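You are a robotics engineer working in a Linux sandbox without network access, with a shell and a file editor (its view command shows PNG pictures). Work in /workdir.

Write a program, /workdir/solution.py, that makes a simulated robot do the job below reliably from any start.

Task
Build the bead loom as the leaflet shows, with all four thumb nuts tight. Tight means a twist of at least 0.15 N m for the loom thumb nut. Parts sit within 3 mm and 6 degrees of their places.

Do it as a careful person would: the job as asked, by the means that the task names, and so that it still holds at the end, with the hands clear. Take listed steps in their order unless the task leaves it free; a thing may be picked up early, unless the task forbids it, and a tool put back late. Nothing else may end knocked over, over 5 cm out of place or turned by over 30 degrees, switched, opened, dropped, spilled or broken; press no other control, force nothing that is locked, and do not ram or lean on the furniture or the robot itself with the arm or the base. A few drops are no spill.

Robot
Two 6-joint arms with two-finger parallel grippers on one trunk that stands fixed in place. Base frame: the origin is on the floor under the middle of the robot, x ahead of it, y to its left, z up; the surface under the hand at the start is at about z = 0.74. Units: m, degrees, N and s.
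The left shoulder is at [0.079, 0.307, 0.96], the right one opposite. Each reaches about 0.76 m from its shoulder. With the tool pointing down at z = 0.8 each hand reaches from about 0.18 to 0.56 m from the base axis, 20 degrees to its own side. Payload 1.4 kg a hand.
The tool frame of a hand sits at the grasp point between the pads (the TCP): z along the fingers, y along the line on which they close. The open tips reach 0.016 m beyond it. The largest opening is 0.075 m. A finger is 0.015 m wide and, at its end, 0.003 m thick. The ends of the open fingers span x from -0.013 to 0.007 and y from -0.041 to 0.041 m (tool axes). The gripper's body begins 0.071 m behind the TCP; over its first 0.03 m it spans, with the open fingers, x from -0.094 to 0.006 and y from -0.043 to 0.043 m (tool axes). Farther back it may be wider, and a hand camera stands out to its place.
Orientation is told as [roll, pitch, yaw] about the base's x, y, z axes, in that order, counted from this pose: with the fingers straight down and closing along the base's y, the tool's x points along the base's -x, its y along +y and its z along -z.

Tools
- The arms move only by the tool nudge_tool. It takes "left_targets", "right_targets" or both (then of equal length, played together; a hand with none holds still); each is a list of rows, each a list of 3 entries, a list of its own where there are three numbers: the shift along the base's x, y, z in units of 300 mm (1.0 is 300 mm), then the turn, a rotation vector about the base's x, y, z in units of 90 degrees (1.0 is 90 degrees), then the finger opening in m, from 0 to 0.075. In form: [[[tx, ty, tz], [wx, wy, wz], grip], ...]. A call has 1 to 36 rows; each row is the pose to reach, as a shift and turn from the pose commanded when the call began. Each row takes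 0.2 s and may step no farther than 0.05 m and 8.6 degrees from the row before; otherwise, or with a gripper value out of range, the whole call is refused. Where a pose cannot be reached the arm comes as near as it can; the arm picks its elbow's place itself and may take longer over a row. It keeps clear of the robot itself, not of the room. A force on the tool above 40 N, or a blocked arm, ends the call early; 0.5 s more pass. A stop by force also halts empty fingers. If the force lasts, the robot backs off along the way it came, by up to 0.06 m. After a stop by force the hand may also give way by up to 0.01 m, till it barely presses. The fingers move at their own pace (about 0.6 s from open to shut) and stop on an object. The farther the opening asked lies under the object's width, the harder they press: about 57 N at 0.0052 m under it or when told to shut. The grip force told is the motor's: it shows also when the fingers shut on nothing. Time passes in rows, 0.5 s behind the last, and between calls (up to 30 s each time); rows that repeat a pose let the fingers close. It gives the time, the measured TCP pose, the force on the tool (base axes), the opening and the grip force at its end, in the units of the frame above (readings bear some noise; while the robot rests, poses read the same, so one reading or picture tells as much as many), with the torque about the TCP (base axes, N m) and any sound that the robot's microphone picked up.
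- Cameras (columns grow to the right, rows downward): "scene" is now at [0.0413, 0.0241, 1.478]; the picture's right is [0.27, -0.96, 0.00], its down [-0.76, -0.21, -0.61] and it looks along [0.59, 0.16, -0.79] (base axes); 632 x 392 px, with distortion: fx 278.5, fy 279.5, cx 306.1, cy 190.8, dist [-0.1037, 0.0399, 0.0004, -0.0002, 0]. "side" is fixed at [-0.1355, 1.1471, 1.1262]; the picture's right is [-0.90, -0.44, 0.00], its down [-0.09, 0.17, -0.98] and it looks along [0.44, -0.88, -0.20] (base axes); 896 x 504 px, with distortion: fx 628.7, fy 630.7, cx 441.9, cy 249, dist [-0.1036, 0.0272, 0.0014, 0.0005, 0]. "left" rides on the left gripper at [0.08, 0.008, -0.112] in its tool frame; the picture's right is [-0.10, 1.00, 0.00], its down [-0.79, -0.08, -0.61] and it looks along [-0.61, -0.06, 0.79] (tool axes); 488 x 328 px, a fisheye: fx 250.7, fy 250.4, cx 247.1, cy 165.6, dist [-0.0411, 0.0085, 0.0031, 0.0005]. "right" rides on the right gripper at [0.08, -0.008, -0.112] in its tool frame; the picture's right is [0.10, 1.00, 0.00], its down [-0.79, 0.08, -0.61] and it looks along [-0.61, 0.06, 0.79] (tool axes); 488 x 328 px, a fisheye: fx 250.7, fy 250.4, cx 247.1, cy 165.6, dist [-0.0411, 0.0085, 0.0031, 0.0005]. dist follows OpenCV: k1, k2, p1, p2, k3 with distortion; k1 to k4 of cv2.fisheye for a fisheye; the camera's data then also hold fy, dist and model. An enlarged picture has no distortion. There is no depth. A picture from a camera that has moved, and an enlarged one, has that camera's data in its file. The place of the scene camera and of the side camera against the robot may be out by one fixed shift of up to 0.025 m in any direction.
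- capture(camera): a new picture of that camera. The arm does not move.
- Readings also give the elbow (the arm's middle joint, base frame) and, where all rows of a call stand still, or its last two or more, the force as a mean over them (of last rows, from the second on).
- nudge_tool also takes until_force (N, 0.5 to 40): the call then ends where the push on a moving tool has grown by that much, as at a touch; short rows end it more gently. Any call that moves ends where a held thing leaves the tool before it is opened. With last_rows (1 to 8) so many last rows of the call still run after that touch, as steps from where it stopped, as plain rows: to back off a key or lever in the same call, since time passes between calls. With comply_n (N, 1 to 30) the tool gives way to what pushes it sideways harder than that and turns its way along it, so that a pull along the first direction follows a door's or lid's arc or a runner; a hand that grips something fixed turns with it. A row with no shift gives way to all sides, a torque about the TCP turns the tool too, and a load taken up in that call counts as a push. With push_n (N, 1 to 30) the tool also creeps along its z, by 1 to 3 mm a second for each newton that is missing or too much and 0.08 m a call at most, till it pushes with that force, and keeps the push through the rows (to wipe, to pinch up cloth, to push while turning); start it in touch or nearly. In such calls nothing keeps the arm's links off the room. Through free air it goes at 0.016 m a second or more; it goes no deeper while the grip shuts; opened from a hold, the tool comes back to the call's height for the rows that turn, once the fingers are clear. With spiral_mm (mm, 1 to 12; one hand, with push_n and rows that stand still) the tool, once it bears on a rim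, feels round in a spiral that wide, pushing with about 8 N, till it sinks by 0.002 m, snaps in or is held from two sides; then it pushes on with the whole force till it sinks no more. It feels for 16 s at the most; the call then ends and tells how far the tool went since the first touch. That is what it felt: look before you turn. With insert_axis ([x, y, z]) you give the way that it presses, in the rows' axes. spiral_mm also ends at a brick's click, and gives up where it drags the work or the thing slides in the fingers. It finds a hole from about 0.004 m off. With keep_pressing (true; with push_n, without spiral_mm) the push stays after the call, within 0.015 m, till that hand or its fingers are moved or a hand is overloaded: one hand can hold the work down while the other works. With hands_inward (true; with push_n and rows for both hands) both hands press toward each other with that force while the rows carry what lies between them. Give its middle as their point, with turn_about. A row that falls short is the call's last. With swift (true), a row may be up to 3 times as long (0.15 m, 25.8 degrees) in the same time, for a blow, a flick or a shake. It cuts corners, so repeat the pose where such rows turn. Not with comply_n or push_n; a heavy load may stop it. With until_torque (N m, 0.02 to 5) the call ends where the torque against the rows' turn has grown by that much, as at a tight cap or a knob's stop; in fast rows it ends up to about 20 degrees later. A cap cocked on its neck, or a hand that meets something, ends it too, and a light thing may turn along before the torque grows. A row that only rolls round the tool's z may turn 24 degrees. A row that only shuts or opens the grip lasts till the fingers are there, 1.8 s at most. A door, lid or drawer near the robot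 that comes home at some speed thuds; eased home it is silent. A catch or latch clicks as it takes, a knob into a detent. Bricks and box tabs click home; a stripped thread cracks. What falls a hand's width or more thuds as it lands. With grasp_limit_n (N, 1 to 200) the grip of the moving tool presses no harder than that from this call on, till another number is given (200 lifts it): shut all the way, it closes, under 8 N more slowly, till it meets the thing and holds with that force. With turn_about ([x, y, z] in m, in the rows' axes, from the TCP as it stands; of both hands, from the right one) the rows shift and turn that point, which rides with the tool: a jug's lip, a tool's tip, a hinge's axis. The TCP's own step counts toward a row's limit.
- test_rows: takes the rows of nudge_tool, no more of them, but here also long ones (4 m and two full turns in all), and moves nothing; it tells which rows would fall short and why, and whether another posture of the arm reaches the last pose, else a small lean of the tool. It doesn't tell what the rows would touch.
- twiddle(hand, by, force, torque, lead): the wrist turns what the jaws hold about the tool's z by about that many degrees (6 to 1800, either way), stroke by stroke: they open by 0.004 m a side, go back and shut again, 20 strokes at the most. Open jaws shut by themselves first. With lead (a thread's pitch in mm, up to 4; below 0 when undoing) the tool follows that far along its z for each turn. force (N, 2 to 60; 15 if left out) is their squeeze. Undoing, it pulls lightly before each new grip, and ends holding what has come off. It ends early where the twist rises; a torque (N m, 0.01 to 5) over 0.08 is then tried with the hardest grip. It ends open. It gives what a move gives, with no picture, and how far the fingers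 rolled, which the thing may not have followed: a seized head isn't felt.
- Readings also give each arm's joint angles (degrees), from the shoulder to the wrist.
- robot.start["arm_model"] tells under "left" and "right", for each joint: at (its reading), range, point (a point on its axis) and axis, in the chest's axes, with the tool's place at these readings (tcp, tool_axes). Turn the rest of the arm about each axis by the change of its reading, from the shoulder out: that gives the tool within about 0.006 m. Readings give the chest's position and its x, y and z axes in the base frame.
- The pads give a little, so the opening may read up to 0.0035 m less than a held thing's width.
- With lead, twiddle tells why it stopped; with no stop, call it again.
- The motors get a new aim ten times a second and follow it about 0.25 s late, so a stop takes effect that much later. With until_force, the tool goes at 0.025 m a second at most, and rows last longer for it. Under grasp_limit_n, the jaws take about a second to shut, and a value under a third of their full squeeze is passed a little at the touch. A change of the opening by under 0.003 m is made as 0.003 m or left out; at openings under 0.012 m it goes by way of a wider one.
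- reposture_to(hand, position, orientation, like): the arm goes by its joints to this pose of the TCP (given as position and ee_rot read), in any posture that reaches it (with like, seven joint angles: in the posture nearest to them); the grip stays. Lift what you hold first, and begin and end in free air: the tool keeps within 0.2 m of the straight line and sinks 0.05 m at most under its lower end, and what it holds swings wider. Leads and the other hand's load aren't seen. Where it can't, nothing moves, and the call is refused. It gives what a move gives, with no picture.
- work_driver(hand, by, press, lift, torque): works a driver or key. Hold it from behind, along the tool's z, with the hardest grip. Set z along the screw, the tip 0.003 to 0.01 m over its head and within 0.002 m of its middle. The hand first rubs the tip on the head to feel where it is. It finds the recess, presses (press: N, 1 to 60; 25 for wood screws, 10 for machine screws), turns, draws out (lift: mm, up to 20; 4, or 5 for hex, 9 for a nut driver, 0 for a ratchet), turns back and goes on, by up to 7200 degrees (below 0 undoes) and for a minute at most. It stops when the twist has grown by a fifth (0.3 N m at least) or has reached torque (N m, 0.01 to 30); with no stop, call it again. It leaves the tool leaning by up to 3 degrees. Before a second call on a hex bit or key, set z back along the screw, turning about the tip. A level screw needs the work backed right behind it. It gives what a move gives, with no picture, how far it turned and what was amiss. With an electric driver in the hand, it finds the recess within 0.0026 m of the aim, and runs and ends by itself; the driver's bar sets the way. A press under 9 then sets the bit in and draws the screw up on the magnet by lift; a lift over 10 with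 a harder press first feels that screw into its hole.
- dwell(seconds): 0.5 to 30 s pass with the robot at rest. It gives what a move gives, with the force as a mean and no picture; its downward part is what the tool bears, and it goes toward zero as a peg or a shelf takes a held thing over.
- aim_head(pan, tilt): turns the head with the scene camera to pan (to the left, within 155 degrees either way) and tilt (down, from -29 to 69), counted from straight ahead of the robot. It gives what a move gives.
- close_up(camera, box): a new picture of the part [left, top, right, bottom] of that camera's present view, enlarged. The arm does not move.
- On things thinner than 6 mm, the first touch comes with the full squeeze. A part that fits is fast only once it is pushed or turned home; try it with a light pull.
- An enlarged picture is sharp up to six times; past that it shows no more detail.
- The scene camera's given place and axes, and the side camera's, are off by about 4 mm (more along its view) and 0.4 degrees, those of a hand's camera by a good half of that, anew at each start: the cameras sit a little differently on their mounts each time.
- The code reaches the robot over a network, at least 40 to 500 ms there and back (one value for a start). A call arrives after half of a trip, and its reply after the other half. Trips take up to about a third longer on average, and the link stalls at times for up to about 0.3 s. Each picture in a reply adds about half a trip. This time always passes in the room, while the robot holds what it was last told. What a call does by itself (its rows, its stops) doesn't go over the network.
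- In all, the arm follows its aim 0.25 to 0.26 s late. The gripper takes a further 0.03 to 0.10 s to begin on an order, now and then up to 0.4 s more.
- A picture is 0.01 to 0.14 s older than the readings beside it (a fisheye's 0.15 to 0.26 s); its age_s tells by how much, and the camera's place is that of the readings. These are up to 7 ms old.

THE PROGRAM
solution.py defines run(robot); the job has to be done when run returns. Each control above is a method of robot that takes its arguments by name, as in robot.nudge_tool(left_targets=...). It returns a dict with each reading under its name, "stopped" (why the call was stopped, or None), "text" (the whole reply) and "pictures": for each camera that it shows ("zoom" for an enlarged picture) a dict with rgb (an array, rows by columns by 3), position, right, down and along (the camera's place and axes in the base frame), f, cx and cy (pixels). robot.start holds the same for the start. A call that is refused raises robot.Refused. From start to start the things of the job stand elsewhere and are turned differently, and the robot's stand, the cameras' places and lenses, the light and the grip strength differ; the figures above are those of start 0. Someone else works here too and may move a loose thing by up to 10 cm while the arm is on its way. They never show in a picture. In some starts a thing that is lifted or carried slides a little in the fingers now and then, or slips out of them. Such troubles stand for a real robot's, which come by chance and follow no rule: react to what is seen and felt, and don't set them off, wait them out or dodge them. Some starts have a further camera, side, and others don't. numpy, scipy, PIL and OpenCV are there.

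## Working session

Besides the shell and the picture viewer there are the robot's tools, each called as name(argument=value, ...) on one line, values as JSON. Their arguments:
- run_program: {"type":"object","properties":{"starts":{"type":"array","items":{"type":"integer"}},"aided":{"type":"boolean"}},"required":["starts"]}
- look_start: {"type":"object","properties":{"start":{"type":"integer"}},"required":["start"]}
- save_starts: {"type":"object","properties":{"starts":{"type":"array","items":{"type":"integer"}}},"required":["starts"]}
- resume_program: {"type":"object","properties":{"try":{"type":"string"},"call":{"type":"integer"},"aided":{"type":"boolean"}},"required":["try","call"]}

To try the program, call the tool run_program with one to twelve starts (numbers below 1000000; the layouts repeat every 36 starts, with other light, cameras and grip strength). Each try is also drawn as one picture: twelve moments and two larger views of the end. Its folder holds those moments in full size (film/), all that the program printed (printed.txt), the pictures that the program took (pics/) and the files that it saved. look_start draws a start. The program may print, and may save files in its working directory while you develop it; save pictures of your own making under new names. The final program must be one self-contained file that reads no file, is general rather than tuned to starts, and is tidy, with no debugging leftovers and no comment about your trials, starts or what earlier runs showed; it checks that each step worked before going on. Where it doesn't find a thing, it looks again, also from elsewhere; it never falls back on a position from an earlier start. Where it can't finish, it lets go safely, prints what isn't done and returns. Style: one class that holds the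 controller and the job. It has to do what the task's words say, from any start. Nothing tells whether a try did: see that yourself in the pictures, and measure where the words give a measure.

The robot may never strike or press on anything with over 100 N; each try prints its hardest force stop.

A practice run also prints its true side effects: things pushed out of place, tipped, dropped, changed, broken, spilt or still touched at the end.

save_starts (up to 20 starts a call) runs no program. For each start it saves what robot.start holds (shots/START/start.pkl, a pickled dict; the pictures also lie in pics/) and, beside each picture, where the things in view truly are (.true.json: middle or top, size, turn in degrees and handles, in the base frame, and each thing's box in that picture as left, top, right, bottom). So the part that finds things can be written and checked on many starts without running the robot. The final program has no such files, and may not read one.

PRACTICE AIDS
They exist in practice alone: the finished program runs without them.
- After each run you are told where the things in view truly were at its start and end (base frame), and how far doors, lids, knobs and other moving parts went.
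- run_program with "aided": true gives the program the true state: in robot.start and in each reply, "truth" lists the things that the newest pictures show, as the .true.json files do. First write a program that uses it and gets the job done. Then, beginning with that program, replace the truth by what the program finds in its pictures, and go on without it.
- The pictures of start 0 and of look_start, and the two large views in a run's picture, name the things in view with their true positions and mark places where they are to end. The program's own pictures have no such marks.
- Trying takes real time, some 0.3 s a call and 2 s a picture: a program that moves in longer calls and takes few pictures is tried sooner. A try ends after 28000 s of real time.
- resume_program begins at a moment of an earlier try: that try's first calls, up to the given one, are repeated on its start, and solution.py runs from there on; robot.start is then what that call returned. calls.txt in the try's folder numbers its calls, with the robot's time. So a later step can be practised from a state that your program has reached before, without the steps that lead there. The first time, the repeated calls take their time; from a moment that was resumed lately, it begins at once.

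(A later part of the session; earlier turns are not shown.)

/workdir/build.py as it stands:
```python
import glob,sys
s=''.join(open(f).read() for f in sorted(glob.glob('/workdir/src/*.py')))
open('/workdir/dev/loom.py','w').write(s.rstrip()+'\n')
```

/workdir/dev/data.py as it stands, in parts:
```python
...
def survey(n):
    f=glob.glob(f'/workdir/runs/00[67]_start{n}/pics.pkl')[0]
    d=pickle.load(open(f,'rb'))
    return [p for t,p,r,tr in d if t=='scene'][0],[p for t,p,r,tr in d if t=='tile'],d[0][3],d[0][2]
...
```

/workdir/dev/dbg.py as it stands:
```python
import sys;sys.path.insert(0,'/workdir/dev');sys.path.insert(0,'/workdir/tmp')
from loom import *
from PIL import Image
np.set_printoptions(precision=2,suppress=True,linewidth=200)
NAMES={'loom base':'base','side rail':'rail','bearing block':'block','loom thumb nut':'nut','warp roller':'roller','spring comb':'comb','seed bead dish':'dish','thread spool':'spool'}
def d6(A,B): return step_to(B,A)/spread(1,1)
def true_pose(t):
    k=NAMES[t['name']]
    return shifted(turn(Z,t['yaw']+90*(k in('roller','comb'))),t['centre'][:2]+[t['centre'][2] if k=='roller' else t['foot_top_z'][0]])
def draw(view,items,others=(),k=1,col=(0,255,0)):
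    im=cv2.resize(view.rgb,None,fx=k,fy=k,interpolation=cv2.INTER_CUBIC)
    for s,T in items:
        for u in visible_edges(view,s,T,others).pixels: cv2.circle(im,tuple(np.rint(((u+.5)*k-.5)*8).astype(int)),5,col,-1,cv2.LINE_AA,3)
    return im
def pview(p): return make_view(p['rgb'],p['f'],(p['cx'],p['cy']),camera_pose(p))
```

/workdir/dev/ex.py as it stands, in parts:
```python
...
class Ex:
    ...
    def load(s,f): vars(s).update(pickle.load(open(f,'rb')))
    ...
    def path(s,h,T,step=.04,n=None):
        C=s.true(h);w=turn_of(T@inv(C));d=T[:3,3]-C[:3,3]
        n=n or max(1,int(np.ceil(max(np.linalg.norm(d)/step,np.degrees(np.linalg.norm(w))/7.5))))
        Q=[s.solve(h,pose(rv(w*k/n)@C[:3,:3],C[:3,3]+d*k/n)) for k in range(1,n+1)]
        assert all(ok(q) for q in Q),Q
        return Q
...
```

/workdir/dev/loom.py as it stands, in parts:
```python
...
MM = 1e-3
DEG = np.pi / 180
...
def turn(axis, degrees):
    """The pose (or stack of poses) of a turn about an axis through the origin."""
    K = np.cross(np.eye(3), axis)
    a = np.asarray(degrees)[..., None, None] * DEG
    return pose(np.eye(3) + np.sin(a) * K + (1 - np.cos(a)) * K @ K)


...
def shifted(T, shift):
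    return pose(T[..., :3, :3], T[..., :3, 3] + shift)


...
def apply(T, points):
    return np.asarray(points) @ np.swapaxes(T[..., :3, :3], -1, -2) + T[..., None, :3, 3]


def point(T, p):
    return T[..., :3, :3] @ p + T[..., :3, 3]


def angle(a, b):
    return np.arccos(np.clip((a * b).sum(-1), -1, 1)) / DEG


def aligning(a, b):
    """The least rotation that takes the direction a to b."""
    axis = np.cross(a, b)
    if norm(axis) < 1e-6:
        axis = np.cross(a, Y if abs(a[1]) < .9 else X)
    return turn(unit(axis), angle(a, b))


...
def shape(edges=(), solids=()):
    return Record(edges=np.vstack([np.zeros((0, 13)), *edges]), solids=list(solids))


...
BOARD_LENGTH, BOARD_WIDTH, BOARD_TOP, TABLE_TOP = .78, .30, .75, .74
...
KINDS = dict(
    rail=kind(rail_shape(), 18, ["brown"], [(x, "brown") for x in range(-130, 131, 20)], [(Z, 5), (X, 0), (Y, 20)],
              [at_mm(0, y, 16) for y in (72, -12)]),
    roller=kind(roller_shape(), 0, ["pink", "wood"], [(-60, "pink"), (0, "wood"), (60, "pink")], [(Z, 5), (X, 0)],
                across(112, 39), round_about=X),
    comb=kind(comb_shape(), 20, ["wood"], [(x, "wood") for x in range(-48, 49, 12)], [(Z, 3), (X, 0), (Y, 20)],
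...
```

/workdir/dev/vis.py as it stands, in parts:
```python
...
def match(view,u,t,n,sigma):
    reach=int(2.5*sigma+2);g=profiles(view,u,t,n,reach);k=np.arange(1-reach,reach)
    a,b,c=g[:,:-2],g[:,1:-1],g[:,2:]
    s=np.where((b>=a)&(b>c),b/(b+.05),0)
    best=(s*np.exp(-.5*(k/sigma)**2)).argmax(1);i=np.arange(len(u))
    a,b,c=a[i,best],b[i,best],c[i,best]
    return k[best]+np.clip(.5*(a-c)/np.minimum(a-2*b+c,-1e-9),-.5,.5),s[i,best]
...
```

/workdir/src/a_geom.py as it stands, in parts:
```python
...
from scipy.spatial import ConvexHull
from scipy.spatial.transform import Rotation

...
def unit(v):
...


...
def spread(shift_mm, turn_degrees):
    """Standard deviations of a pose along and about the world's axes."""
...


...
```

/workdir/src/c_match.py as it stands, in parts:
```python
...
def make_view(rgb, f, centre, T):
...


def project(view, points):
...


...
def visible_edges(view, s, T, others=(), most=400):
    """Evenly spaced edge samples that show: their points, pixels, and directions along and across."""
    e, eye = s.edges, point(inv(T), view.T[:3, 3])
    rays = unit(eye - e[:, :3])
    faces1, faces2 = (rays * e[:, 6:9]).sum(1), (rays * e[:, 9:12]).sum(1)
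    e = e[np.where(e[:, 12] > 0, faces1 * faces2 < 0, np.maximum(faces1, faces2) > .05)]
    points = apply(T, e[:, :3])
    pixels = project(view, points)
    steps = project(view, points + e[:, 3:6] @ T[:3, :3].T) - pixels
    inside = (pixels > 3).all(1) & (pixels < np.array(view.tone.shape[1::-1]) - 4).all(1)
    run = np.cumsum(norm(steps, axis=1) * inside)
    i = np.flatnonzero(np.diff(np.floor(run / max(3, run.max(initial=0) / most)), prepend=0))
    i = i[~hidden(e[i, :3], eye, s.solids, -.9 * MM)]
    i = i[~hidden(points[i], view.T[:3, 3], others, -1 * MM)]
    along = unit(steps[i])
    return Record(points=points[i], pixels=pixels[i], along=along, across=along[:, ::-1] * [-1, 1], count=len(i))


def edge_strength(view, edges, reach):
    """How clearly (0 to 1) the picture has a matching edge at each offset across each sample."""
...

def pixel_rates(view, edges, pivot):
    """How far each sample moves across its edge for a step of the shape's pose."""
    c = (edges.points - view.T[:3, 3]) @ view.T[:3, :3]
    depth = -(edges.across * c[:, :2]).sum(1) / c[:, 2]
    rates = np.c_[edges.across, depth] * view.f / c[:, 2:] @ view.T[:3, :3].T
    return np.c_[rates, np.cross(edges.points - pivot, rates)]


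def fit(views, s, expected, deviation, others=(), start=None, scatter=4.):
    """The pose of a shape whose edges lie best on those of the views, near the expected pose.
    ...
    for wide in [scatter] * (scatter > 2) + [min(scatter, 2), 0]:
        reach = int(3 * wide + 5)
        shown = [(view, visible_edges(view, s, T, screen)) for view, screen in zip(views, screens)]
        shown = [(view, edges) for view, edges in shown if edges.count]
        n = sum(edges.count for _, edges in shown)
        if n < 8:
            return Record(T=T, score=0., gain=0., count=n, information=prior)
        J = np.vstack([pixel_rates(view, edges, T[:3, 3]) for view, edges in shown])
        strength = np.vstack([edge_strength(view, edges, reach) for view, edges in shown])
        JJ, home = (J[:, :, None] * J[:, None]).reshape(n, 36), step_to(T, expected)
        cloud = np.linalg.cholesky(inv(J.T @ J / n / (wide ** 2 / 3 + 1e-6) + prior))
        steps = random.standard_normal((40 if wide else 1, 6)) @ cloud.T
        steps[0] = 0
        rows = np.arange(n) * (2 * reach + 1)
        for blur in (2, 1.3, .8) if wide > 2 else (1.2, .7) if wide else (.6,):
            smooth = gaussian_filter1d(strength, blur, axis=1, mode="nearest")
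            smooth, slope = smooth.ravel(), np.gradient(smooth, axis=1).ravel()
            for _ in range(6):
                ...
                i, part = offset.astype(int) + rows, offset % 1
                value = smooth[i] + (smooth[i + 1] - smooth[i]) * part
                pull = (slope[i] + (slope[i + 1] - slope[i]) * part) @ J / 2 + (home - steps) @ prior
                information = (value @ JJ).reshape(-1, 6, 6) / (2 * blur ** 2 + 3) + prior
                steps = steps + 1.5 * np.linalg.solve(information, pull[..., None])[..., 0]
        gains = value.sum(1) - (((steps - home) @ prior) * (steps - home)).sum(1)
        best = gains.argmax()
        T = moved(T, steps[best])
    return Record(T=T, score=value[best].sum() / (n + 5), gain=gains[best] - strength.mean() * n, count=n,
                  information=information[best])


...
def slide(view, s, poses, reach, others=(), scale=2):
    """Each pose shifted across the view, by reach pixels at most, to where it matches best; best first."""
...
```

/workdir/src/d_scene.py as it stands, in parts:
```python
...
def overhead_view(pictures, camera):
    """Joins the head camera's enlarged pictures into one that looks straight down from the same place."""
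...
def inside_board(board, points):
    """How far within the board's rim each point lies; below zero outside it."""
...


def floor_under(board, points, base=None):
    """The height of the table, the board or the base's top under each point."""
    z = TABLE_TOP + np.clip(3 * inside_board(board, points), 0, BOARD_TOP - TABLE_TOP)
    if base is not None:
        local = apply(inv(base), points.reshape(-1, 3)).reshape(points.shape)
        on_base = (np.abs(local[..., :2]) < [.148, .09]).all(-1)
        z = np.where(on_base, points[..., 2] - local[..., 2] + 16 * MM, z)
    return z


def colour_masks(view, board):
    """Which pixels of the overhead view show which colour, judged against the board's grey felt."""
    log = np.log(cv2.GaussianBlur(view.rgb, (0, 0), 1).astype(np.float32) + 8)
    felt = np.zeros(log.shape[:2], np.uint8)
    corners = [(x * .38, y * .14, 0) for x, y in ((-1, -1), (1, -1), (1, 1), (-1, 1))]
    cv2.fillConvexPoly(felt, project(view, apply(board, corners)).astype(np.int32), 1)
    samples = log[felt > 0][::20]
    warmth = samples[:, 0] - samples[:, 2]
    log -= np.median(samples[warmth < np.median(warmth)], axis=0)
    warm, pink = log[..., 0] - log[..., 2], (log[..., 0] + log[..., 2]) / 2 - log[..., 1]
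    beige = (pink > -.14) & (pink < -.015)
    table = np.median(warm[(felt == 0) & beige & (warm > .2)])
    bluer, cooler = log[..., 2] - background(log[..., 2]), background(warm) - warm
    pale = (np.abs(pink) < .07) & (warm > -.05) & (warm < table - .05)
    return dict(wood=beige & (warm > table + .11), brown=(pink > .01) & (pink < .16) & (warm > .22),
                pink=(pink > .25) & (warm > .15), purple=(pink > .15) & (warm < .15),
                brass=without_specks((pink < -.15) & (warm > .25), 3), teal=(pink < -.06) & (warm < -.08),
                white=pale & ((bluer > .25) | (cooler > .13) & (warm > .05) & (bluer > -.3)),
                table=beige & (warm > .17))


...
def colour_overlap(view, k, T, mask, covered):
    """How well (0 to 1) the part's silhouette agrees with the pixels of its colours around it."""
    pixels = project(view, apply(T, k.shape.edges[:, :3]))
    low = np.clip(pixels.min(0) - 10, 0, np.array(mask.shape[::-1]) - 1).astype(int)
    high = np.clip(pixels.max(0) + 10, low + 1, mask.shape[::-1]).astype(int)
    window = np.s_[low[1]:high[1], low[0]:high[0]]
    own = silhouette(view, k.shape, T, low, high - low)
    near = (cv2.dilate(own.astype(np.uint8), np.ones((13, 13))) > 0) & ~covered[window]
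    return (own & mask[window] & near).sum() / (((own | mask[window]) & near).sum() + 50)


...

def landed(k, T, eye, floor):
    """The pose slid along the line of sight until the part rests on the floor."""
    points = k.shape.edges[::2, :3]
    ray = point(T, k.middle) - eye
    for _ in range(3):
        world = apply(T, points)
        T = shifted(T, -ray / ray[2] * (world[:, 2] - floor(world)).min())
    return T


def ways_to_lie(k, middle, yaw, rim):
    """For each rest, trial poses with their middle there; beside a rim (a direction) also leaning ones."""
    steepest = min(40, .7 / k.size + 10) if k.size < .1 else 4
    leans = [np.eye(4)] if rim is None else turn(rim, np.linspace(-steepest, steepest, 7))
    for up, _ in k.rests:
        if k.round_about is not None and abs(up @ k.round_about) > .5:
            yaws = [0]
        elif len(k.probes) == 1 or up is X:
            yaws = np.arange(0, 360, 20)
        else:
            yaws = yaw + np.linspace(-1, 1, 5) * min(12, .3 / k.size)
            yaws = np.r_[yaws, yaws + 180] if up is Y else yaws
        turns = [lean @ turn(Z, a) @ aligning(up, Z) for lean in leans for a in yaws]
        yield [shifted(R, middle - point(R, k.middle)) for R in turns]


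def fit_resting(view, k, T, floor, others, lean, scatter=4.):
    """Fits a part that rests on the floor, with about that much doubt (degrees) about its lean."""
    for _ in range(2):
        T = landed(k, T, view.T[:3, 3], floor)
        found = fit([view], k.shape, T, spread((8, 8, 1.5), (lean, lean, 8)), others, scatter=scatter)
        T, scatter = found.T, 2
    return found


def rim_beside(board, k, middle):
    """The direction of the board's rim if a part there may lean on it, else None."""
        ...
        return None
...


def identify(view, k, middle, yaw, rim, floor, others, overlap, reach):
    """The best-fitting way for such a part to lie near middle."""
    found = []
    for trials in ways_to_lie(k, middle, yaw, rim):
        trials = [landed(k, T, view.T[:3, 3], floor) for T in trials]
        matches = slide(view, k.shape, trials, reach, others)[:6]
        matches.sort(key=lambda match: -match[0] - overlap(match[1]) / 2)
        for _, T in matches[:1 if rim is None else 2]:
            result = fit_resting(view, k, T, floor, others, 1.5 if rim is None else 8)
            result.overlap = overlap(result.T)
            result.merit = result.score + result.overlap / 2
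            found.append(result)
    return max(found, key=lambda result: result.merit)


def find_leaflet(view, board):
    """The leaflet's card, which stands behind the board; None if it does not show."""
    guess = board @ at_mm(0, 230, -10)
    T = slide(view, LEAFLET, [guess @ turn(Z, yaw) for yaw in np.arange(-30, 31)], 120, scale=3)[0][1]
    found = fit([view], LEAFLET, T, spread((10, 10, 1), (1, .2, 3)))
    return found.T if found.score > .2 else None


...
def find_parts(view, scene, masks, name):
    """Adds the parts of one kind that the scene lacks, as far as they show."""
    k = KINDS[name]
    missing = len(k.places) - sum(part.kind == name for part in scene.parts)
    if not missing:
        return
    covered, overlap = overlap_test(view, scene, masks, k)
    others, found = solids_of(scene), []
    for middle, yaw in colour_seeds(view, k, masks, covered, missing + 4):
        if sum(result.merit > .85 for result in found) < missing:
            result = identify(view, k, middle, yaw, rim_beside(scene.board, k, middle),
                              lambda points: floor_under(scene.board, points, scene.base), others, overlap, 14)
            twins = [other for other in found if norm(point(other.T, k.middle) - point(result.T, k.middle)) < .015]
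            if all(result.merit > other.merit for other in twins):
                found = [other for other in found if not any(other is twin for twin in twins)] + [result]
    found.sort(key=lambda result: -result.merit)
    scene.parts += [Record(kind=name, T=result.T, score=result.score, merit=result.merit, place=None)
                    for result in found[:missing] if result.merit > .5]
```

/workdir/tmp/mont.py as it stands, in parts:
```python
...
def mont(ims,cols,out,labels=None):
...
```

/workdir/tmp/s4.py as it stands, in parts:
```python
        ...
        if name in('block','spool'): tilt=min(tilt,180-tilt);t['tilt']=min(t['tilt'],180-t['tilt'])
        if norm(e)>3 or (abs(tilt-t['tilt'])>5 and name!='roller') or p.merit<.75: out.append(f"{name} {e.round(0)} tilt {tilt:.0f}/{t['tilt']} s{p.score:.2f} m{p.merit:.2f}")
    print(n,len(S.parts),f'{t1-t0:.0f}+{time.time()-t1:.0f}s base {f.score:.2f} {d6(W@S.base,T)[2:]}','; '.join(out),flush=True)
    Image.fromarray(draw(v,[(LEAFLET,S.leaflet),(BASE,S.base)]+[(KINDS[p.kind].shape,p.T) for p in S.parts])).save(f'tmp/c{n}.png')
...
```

```bash
cd /workdir; python3 - <<'E'
s=open('src/d_scene.py').read()
a=s.index('def ways_to_lie');b=s.index('def fit_resting')
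s=s[:a]+'''def unsteadiness(k, T, floor):
    """How far the part's middle lies outside the points on which it rests."""
    points = apply(T, k.shape.edges[:, :3])
    gaps = points[:, 2] - floor(points)
    feet = cv2.convexHull((points[gaps < gaps.min() + 2.5 * MM, :2] / MM).astype(np.float32))
    return max(0, -cv2.pointPolygonTest(feet, tuple(point(T, k.middle)[:2] / MM), True)) * MM


def ways_to_lie(k, middle, yaw, rim):
    """Groups of trial poses with their middle there: each rest, and beside a rim (a direction) its leans."""
    steepest = min(36, .7 / k.size + 10) if k.size < .1 else 4
    groups = [[0]] if rim is None else [[0], np.array([-3, -2, -1, 1, 2, 3]) * steepest / 3]
    for up, _ in k.rests:
        if k.round_about is not None and abs(up @ k.round_about) > .5:
            yaws = [0]
        elif len(k.probes) == 1 or up is X:
            yaws = np.arange(0, 360, 20)
        else:
            yaws = yaw + np.linspace(-1, 1, 7) * min(18, .45 / k.size)
            yaws = np.r_[yaws, yaws + 180] if up is Y else yaws
        for leans in groups:
            turns = [turn(X if rim is None else rim, lean) @ turn(Z, a) @ aligning(up, Z) for lean in leans for a in yaws]
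            yield [shifted(R, middle - point(R, k.middle)) for R in turns], 1.5 if len(leans) == 1 else 8


'''+s[b:]
a=s.index('def identify');b=s.index('def find_leaflet')
s=s[:a]+'''def identify(view, k, middle, yaw, rim, floor, others, overlap, reach):
    """The best-fitting way for such a part to lie near middle."""
    found = []
    for trials, lean in ways_to_lie(k, middle, yaw, rim):
        trials = [landed(k, T, view.T[:3, 3], floor) for T in trials]
        matches = slide(view, k.shape, trials, reach, others)[:6]
        matches.sort(key=lambda match: -match[0] - overlap(match[1]) / 2)
        found += [fit_resting(view, k, T, floor, others, lean) for _, T in matches[:1 + (lean > 5)]]
    most = max(result.count for result in found) + 5
    for result in found:
        edges = (result.score + 1.5 * result.gain / most) / 2
        result.merit = edges + overlap(result.T) / 2 - min(.1, 30 * unsteadiness(k, result.T, floor))
    return max(found, key=lambda result: result.merit)


'''+s[b:]
open('src/d_scene.py','w').write(s)
E
python3 build.py
cat > tmp/det.sh <<'E'
cd /workdir;export OMP_NUM_THREADS=1 OPENBLAS_NUM_THREADS=1;python3 tmp/s4.py 0 1 2 3 4 5 6 7 > tmp/o1.txt & python3 tmp/s4.py 8 9 13 15 16 17 18 19 > tmp/o2.txt; wait; cat tmp/o1.txt tmp/o2.txt
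E
sed -i "s/if norm(e)>3 or (abs(tilt-t\['tilt'\])>5/if norm(e)>4.5 or (abs(tilt-t['tilt'])>7/; s/ base {f.score:.2f} {d6(W@S.base,T)\[2:\]}//" tmp/s4.py; bash tmp/det.sh
```

```text
0 16 3+18s block [-1.  0.  0.] tilt 0/0 s0.51 m0.73; block [ 1. -1.  0.] tilt 0/0 s0.56 m0.75; dish [-0.  0.  3.] tilt 5/0 s0.60 m0.60
1 16 3+18s block [-1.  1. -0.] tilt 1/0 s0.54 m0.74
2 16 3+17s 
3 16 2+18s comb [-1. -1.  1.] tilt 1/0 s0.54 m0.69; comb [ 3. -1.  1.] tilt 1/0 s0.52 m0.71; block [-3. -1.  1.] tilt 3/0 s0.57 m0.71
4 16 2+19s comb [-1.  0.  1.] tilt 0/0 s0.53 m0.68; comb [ 0. -0.  1.] tilt 1/0 s0.49 m0.74; block [ 0.  0. -0.] tilt 19/19 s0.54 m0.69
5 16 2+15s comb [ 1. -0.  1.] tilt 1/0 s0.56 m0.74; block [1. 0. 6.] tilt 45/0 s0.53 m0.83
6 16 2+16s comb [1. 1. 2.] tilt 2/2 s0.40 m0.67; comb [ 0. -0.  1.] tilt 1/0 s0.49 m0.69; block [ 1.  1. -0.] tilt 1/0 s0.53 m0.75; block [ 0. -0. -0.] tilt 0/0 s0.56 m0.74; dish [1. 0. 0.] tilt 0/0 s0.56 m0.75
7 16 2+14s block [ 2.  0. -0.] tilt 0/0 s0.53 m0.74; block [ 1.  0. -0.] tilt 0/0 s0.57 m0.72; block [-2.  1.  0.] tilt 1/0 s0.48 m0.67
8 16 3+20s comb [-1. -0.  1.] tilt 0/0 s0.59 m0.65; block [-2.  2.  2.] tilt 66/90 s0.45 m0.68; block [ 1. -1. -0.] tilt 19/18 s0.53 m0.72
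9 16 3+22s comb [1. 0. 0.] tilt 0/0 s0.45 m0.71; comb [ 1. -0.  1.] tilt 1/0 s0.53 m0.73; block [-83.  25.  -4.] tilt 0/34 s0.59 m0.80; block [-1.  1.  1.] tilt 2/0 s0.56 m0.74
13 16 3+18s comb [-0. -0.  1.] tilt 1/0 s0.52 m0.70; block [ 0. -0. -0.] tilt 0/0 s0.55 m0.75; block [ 1. -1.  1.] tilt 21/21 s0.50 m0.71
15 16 2+19s comb [0. 1. 0.] tilt 11/11 s0.44 m0.75; comb [-0. -0.  1.] tilt 1/0 s0.50 m0.75; block [0. 0. 0.] tilt 0/0 s0.51 m0.69; block [ 0. -0. -0.] tilt 0/0 s0.55 m0.73
16 16 2+16s block [-3.  2.  1.] tilt 86/90 s0.51 m0.67; dish [-1.  1.  1.] tilt 158/25 s0.65 m0.80
17 16 2+14s comb [ 0. -0.  0.] tilt 1/0 s0.44 m0.73; block [-0. -0. -1.] tilt 23/25 s0.49 m0.73; block [-0. -0.  0.] tilt 0/0 s0.55 m0.73
18 16 2+14s comb [-1. -0.  1.] tilt 1/0 s0.43 m0.73; comb [ 1. -1.  1.] tilt 1/0 s0.53 m0.72; block [2. 3. 3.] tilt 45/0 s0.47 m0.73; nut [-1.  0.  0.] tilt 0/0 s0.66 m0.71
19 16 2+14s comb [-0.  0.  1.] tilt 2/0 s0.35 m0.64; comb [-1.  0.  1.] tilt 1/0 s0.50 m0.72; block [ 3.  2. -1.] tilt 23/24 s0.49 m0.71; block [-0. -0. -0.] tilt 89/90 s0.51 m0.65
```

```bash
cd /workdir; cat > tmp/s5.py <<'E'
import sys;sys.path.insert(0,'dev')
from dbg import *;from data import *
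import pickle
from mont import mont
ims=[]
for a in sys.argv[1:]:
    n,name,what=a.split(':');S=pickle.load(open(f'tmp/scene{n}.pkl','rb'));sc,tiles,tr,r=survey(int(n));v=overhead_view(tiles,S.camera)
    ps=[p for p in S.parts if p.kind==name];k=KINDS[name]
    if what=='tilt': p=max(ps,key=lambda p:abs(np.sin(angle(p.T[:3,2],Z)*DEG)));c=p.T[:3,3]
    else: c=point(inv(S.W),np.array(max([t for t in tr if NAMES[t['name']]==name],key=lambda t:t['tilt'])['centre']))
    u=project(v,c).astype(int);w=make_view(v.rgb[u[1]-45:u[1]+45,u[0]-45:u[0]+45],v.f,v.centre-u+45,v.T)
    ims.append(Image.fromarray(np.vstack([draw(w,[],k=3),draw(w,[(k.shape,p.T) for p in ps],k=3)])))
mont(ims,6,'tmp/a.png',sys.argv[1:])
E
python3 tmp/s5.py 5:block:tilt 18:block:tilt 9:block:true 8:block:true 16:dish:true 3:nut:true
```

```text
(no output)
```

View /workdir/tmp/a.png

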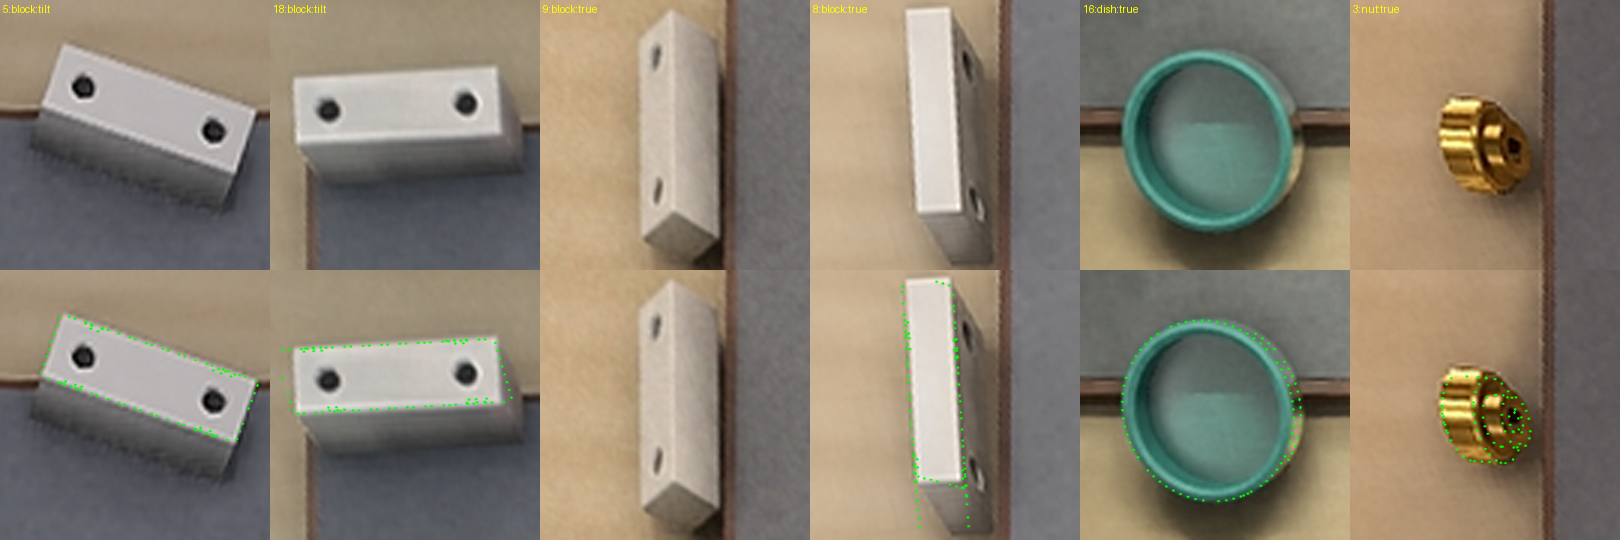

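```bash
cd /workdir; python3 - <<'E'
s=open('src/c_match.py').read()
s=s.replace('''    along = unit(steps[i])
''','''    along = unit(steps[i])
''')
s=s.replace('''def pixel_rates(''','''def shares(edges):
    """Weights under which samples that fall on the same edge of the picture count once together."""
    apart = cdist(edges.pixels, edges.pixels, "sqeuclidean")
    return 1 / (np.exp(-apart / 6) * (edges.along @ edges.along.T) ** 2).sum(1)


def pixel_rates(''')
s=s.replace('''        strength = np.vstack([edge_strength(view, edges, reach) for view, edges in shown])
''','''        weights = np.concatenate([shares(edges) for _, edges in shown])
        strength = np.vstack([edge_strength(view, edges, reach) for view, edges in shown]) * weights[:, None]
''')
s=s.replace('''    return Record(T=T, score=value[best].sum() / (n + 5), gain=gains[best] - strength.mean() * n, count=n,
                  information=information[best])''','''    return Record(T=T, score=value[best].sum() / (weights.sum() + 5), gain=gains[best] - strength.mean() * n,
                  count=weights.sum(), information=information[best])''')
open('src/c_match.py','w').write(s)
s=open('src/a_geom.py').read()
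s=s.replace("from scipy.spatial.transform","from scipy.spatial.distance import cdist\nfrom scipy.spatial.transform")
open('src/a_geom.py','w').write(s)
s=open('src/d_scene.py').read()
s=s.replace('''white=pale & ((bluer > .25) | (cooler > .13) & (warm > .05) & (bluer > -.3)),''','''white=pale & ((bluer > .25) | (cooler > .07) & (warm > .05) & (bluer > -.4)),''')
s=s.replace('''    return (own & mask[window] & near).sum() / (((own | mask[window]) & near).sum() + 50)''','''    own, coloured = own & near, mask[window] & near
    both = (own & coloured).sum()
    return both / (coloured.sum() + 30) * min(1., 2 * both / (own.sum() + 30))''')
a=s.index('def landed');b=s.index('def find_leaflet')
s=s[:a]+'''def landed(k, T, eye, level):
    """The pose slid along the line of sight until the part's lowest point is at that level."""
    ray = point(T, k.middle) - eye
    return shifted(T, ray / ray[2] * (level - (k.shape.edges[:, :3] @ T[2, :3]).min() - T[2, 3]))


def ground_at(scene, k, middle):
    """The levels on which a part there may lie, lowest first, and the direction of a rim that it may lean on."""
    levels = [TABLE_TOP, BOARD_TOP, point(scene.base, Z * 16 * MM)[2]]
    for upper, T, half in ((2, scene.base, (.15, .092)), (1, scene.board, (BOARD_LENGTH / 2, BOARD_WIDTH / 2))):
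        within = half - np.abs(point(inv(T), middle)[:2])
        if within.min() > k.size + .008:
            return [levels[upper]], None
        if within.min() > -k.size - .008 and (upper == 1 or within.min() > -k.size / 2):
            return levels[upper - 1:upper + 1], T[:3, 1 - within.argmin()]
    return levels[:1], None


def unsteadiness(scene, k, T):
    """How far the pose is from resting: sunk into the floor, or with its middle outside its feet."""
    points = apply(T, k.shape.edges[:, :3])
    gaps = points[:, 2] - floor_under(scene, points)
    feet = cv2.convexHull((points[gaps < max(gaps.min(), 0) + 3 * MM, :2] / MM).astype(np.float32))
    outside = -cv2.pointPolygonTest(feet, tuple(point(T, k.middle)[:2] / MM), True) * MM
    return max(0, outside) + max(0, -gaps.min() - 5 * MM) / 2


def ways_to_lie(scene, k, middle, yaw):
    """Groups of trial poses with their middle there, each with its level and its doubt about the lean."""
    levels, rim = ground_at(scene, k, middle)
    groups = [(level, [np.eye(4)], 1.5) for level in levels]
    if rim is not None:
        steepest = min(36, .7 / k.size + 10) if k.size < .1 else 4
        groups.append((levels[0], turn(rim, np.array([-3, -2, -1, 1, 2, 3]) * steepest / 3), 8))
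    for up, _ in k.rests:
        if k.round_about is not None and abs(up @ k.round_about) > .5:
            yaws = np.zeros(1)
        elif len(k.probes) == 1 or up is X:
            yaws = np.arange(0, 360 // (1 + (len(k.probes) > 1)), 20)
        else:
            yaws = yaw + np.linspace(-1, 1, 7) * min(18, .45 / k.size)
            yaws = np.r_[yaws, yaws + 180] if up is Y and len(k.same) == 2 else yaws
        for level, leans, doubt in groups:
            turns = (np.array(leans)[:, None] @ turn(Z, yaws) @ aligning(up, Z)).reshape(-1, 4, 4)
            yield shifted(turns, middle - point(turns, k.middle)), level, doubt


def fit_resting(view, k, T, level, doubt, others, scatter=4.):
    """Fits a part whose lowest point is at that level, with that doubt about its lean."""
    for _ in range(2):
        T = landed(k, T, view.T[:3, 3], level)
        found = fit([view], k.shape, T, spread((8, 8, 1.5), (doubt, doubt, 8)), others, scatter=scatter)
        T, scatter = found.T, 2
    return found


def identify(view, scene, k, middle, yaw, others, reach, overlap=lambda T: 1.):
    """The best-fitting way for such a part to lie near middle."""
    starts = []
    for trials, level, doubt in ways_to_lie(scene, k, middle, yaw):
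        matches = slide(view, k.shape, [landed(k, T, view.T[:3, 3], level) for T in trials], reach, others)
        starts += sorted(((match * overlap(T), T, level, doubt) for match, T in matches[:4]),
                         key=lambda start: -start[0])[:1 + (doubt > 5)]
    best = max(start[0] for start in starts)
    found = [fit_resting(view, k, *start[1:], others) for start in starts if start[0] >= best - .4 * abs(best)]
    most = max(result.count for result in found) + 5
    for result in found:
        edges = (result.score + 1.5 * result.gain / most) / 2
        result.merit = edges + overlap(result.T) / 2 - min(.1, 25 * unsteadiness(scene, k, result.T))
    return max(found, key=lambda result: result.merit)


'''+s[b:]
a=s.index('def floor_under');b=s.index('def colour_masks')
s=s[:a]+'''def floor_under(scene, points):
    """The height of the table, the board or the base's top under each point."""
    z = TABLE_TOP + np.clip(3 * inside_board(scene.board, points), 0, BOARD_TOP - TABLE_TOP)
    local = apply(inv(scene.base), points)
    return np.where((np.abs(local[:, :2]) < [.148, .09]).all(1), points[:, 2] - local[:, 2] + 16 * MM, z)


'''+s[b:]
s=s.replace('''identify(view, k, middle, yaw, rim_beside(scene.board, k, middle),
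                              lambda points: floor_under(scene.board, points, scene.base), others, overlap, 14)''','identify(view, scene, k, middle, yaw, others, 14, overlap)')
s=s.replace("result.merit > .85 for","result.merit > .78 for")
open('src/d_scene.py','w').write(s)
E
python3 build.py; sed -i 's/p.merit<.75/p.merit<.8/' tmp/s4.py; bash tmp/det.sh
```

```text
0 16 2+5s dish [-0. -0.  3.] tilt 6/0 s0.58 m0.79
1 16 2+5s 
2 16 2+5s nut [-5. -6. 10.] tilt 0/0 s0.56 m0.88
3 16 2+5s roller [-7. -3.  4.] tilt 3/9 s0.56 m0.93; block [  5.   4. -10.] tilt 0/0 s0.57 m0.83; nut [-8. -7. 10.] tilt 90/90 s0.47 m0.82
4 16 2+7s block [ 5. -4. -5.] tilt 2/0 s0.53 m0.90; nut [-2. -2.  1.] tilt 71/67 s0.44 m0.78
5 16 2+6s 
6 16 2+8s comb [ 2.  2. -0.] tilt 2/2 s0.39 m0.75; dish [-5. -2. 10.] tilt 1/0 s0.53 m0.83
7 16 2+5s comb [-2. -3.  9.] tilt 0/1 s0.47 m0.84; block [ 8.  5. -9.] tilt 1/0 s0.56 m0.88; nut [-4. -4. 10.] tilt 0/0 s0.59 m0.91
8 16 2+6s 
9 16 2+5s block [-1. -1.  0.] tilt 32/34 s0.40 m0.79
13 16 2+6s nut [-5. -6. 10.] tilt 0/0 s0.53 m0.87
15 16 2+6s 
16 16 2+5s roller [ 3. -2. -6.] tilt 2/9 s0.56 m0.94; block [-10.   6.  10.] tilt 89/90 s0.49 m0.90
17 16 2+5s 
18 16 2+7s comb [-1. -0.  1.] tilt 1/0 s0.42 m0.78; nut [-1.  0.  0.] tilt 0/0 s0.62 m0.76
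19 16 2+8s comb [0. 0. 1.] tilt 1/0 s0.35 m0.76
```

```bash
cd /workdir; python3 - <<'E'
s=open('src/d_scene.py').read()
a=s.index("    feet = cv2.convexHull((points[gaps");b=s.index("def ways_to_lie")
s=s[:a]+'''    feet = cv2.convexHull((points[gaps < max(gaps.min() + MM, 3 * MM), :2] / MM).astype(np.float32))
    outside = -cv2.pointPolygonTest(feet, tuple(point(T, k.middle)[:2] / MM), True) * MM
    return max(0, outside) + max(0, abs(gaps.min()) - 4 * MM)


'''+s[b:]
s=s.replace("min(.1, 25 * unsteadiness","min(.2, 25 * unsteadiness")
s=s.replace('''        starts += sorted(((match * overlap(T), T, level, doubt) for match, T in matches[:4]),
                         key=lambda start: -start[0])[:1 + (doubt > 5)]''','''        rated = [(match * overlap(T) - min(.05, 5 * unsteadiness(scene, k, T)), T) for match, T in matches[:8]]
        rated.sort(key=lambda start: -start[0])
        starts += [(rating, T, level, doubt) for rating, T in rated[:1 + (doubt > 5)]]''')
s=s.replace("result.merit > .78 for","result.merit > .74 for")
open('src/d_scene.py','w').write(s)
E
python3 build.py; sed -i 's/p.merit<.8/p.merit<.76/' tmp/s4.py; bash tmp/det.sh
```

```text
0 16 2+5s 
1 16 2+5s 
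2 16 2+6s 
3 16 2+9s roller [-7. -3.  4.] tilt 3/9 s0.56 m0.93
4 16 3+10s 
5 16 3+9s 
6 16 3+10s comb [ 2.  2. -0.] tilt 2/2 s0.39 m0.75
7 16 2+8s 
8 16 2+7s 
9 16 2+6s 
13 16 2+7s nut [-1.  0.  1.] tilt 7/0 s0.53 m0.86
15 16 3+9s 
16 16 2+8s roller [ 3. -2. -6.] tilt 2/9 s0.56 m0.91
17 16 3+6s 
18 16 2+9s nut [-1.  0.  0.] tilt 0/0 s0.62 m0.76
19 16 2+8s 
```

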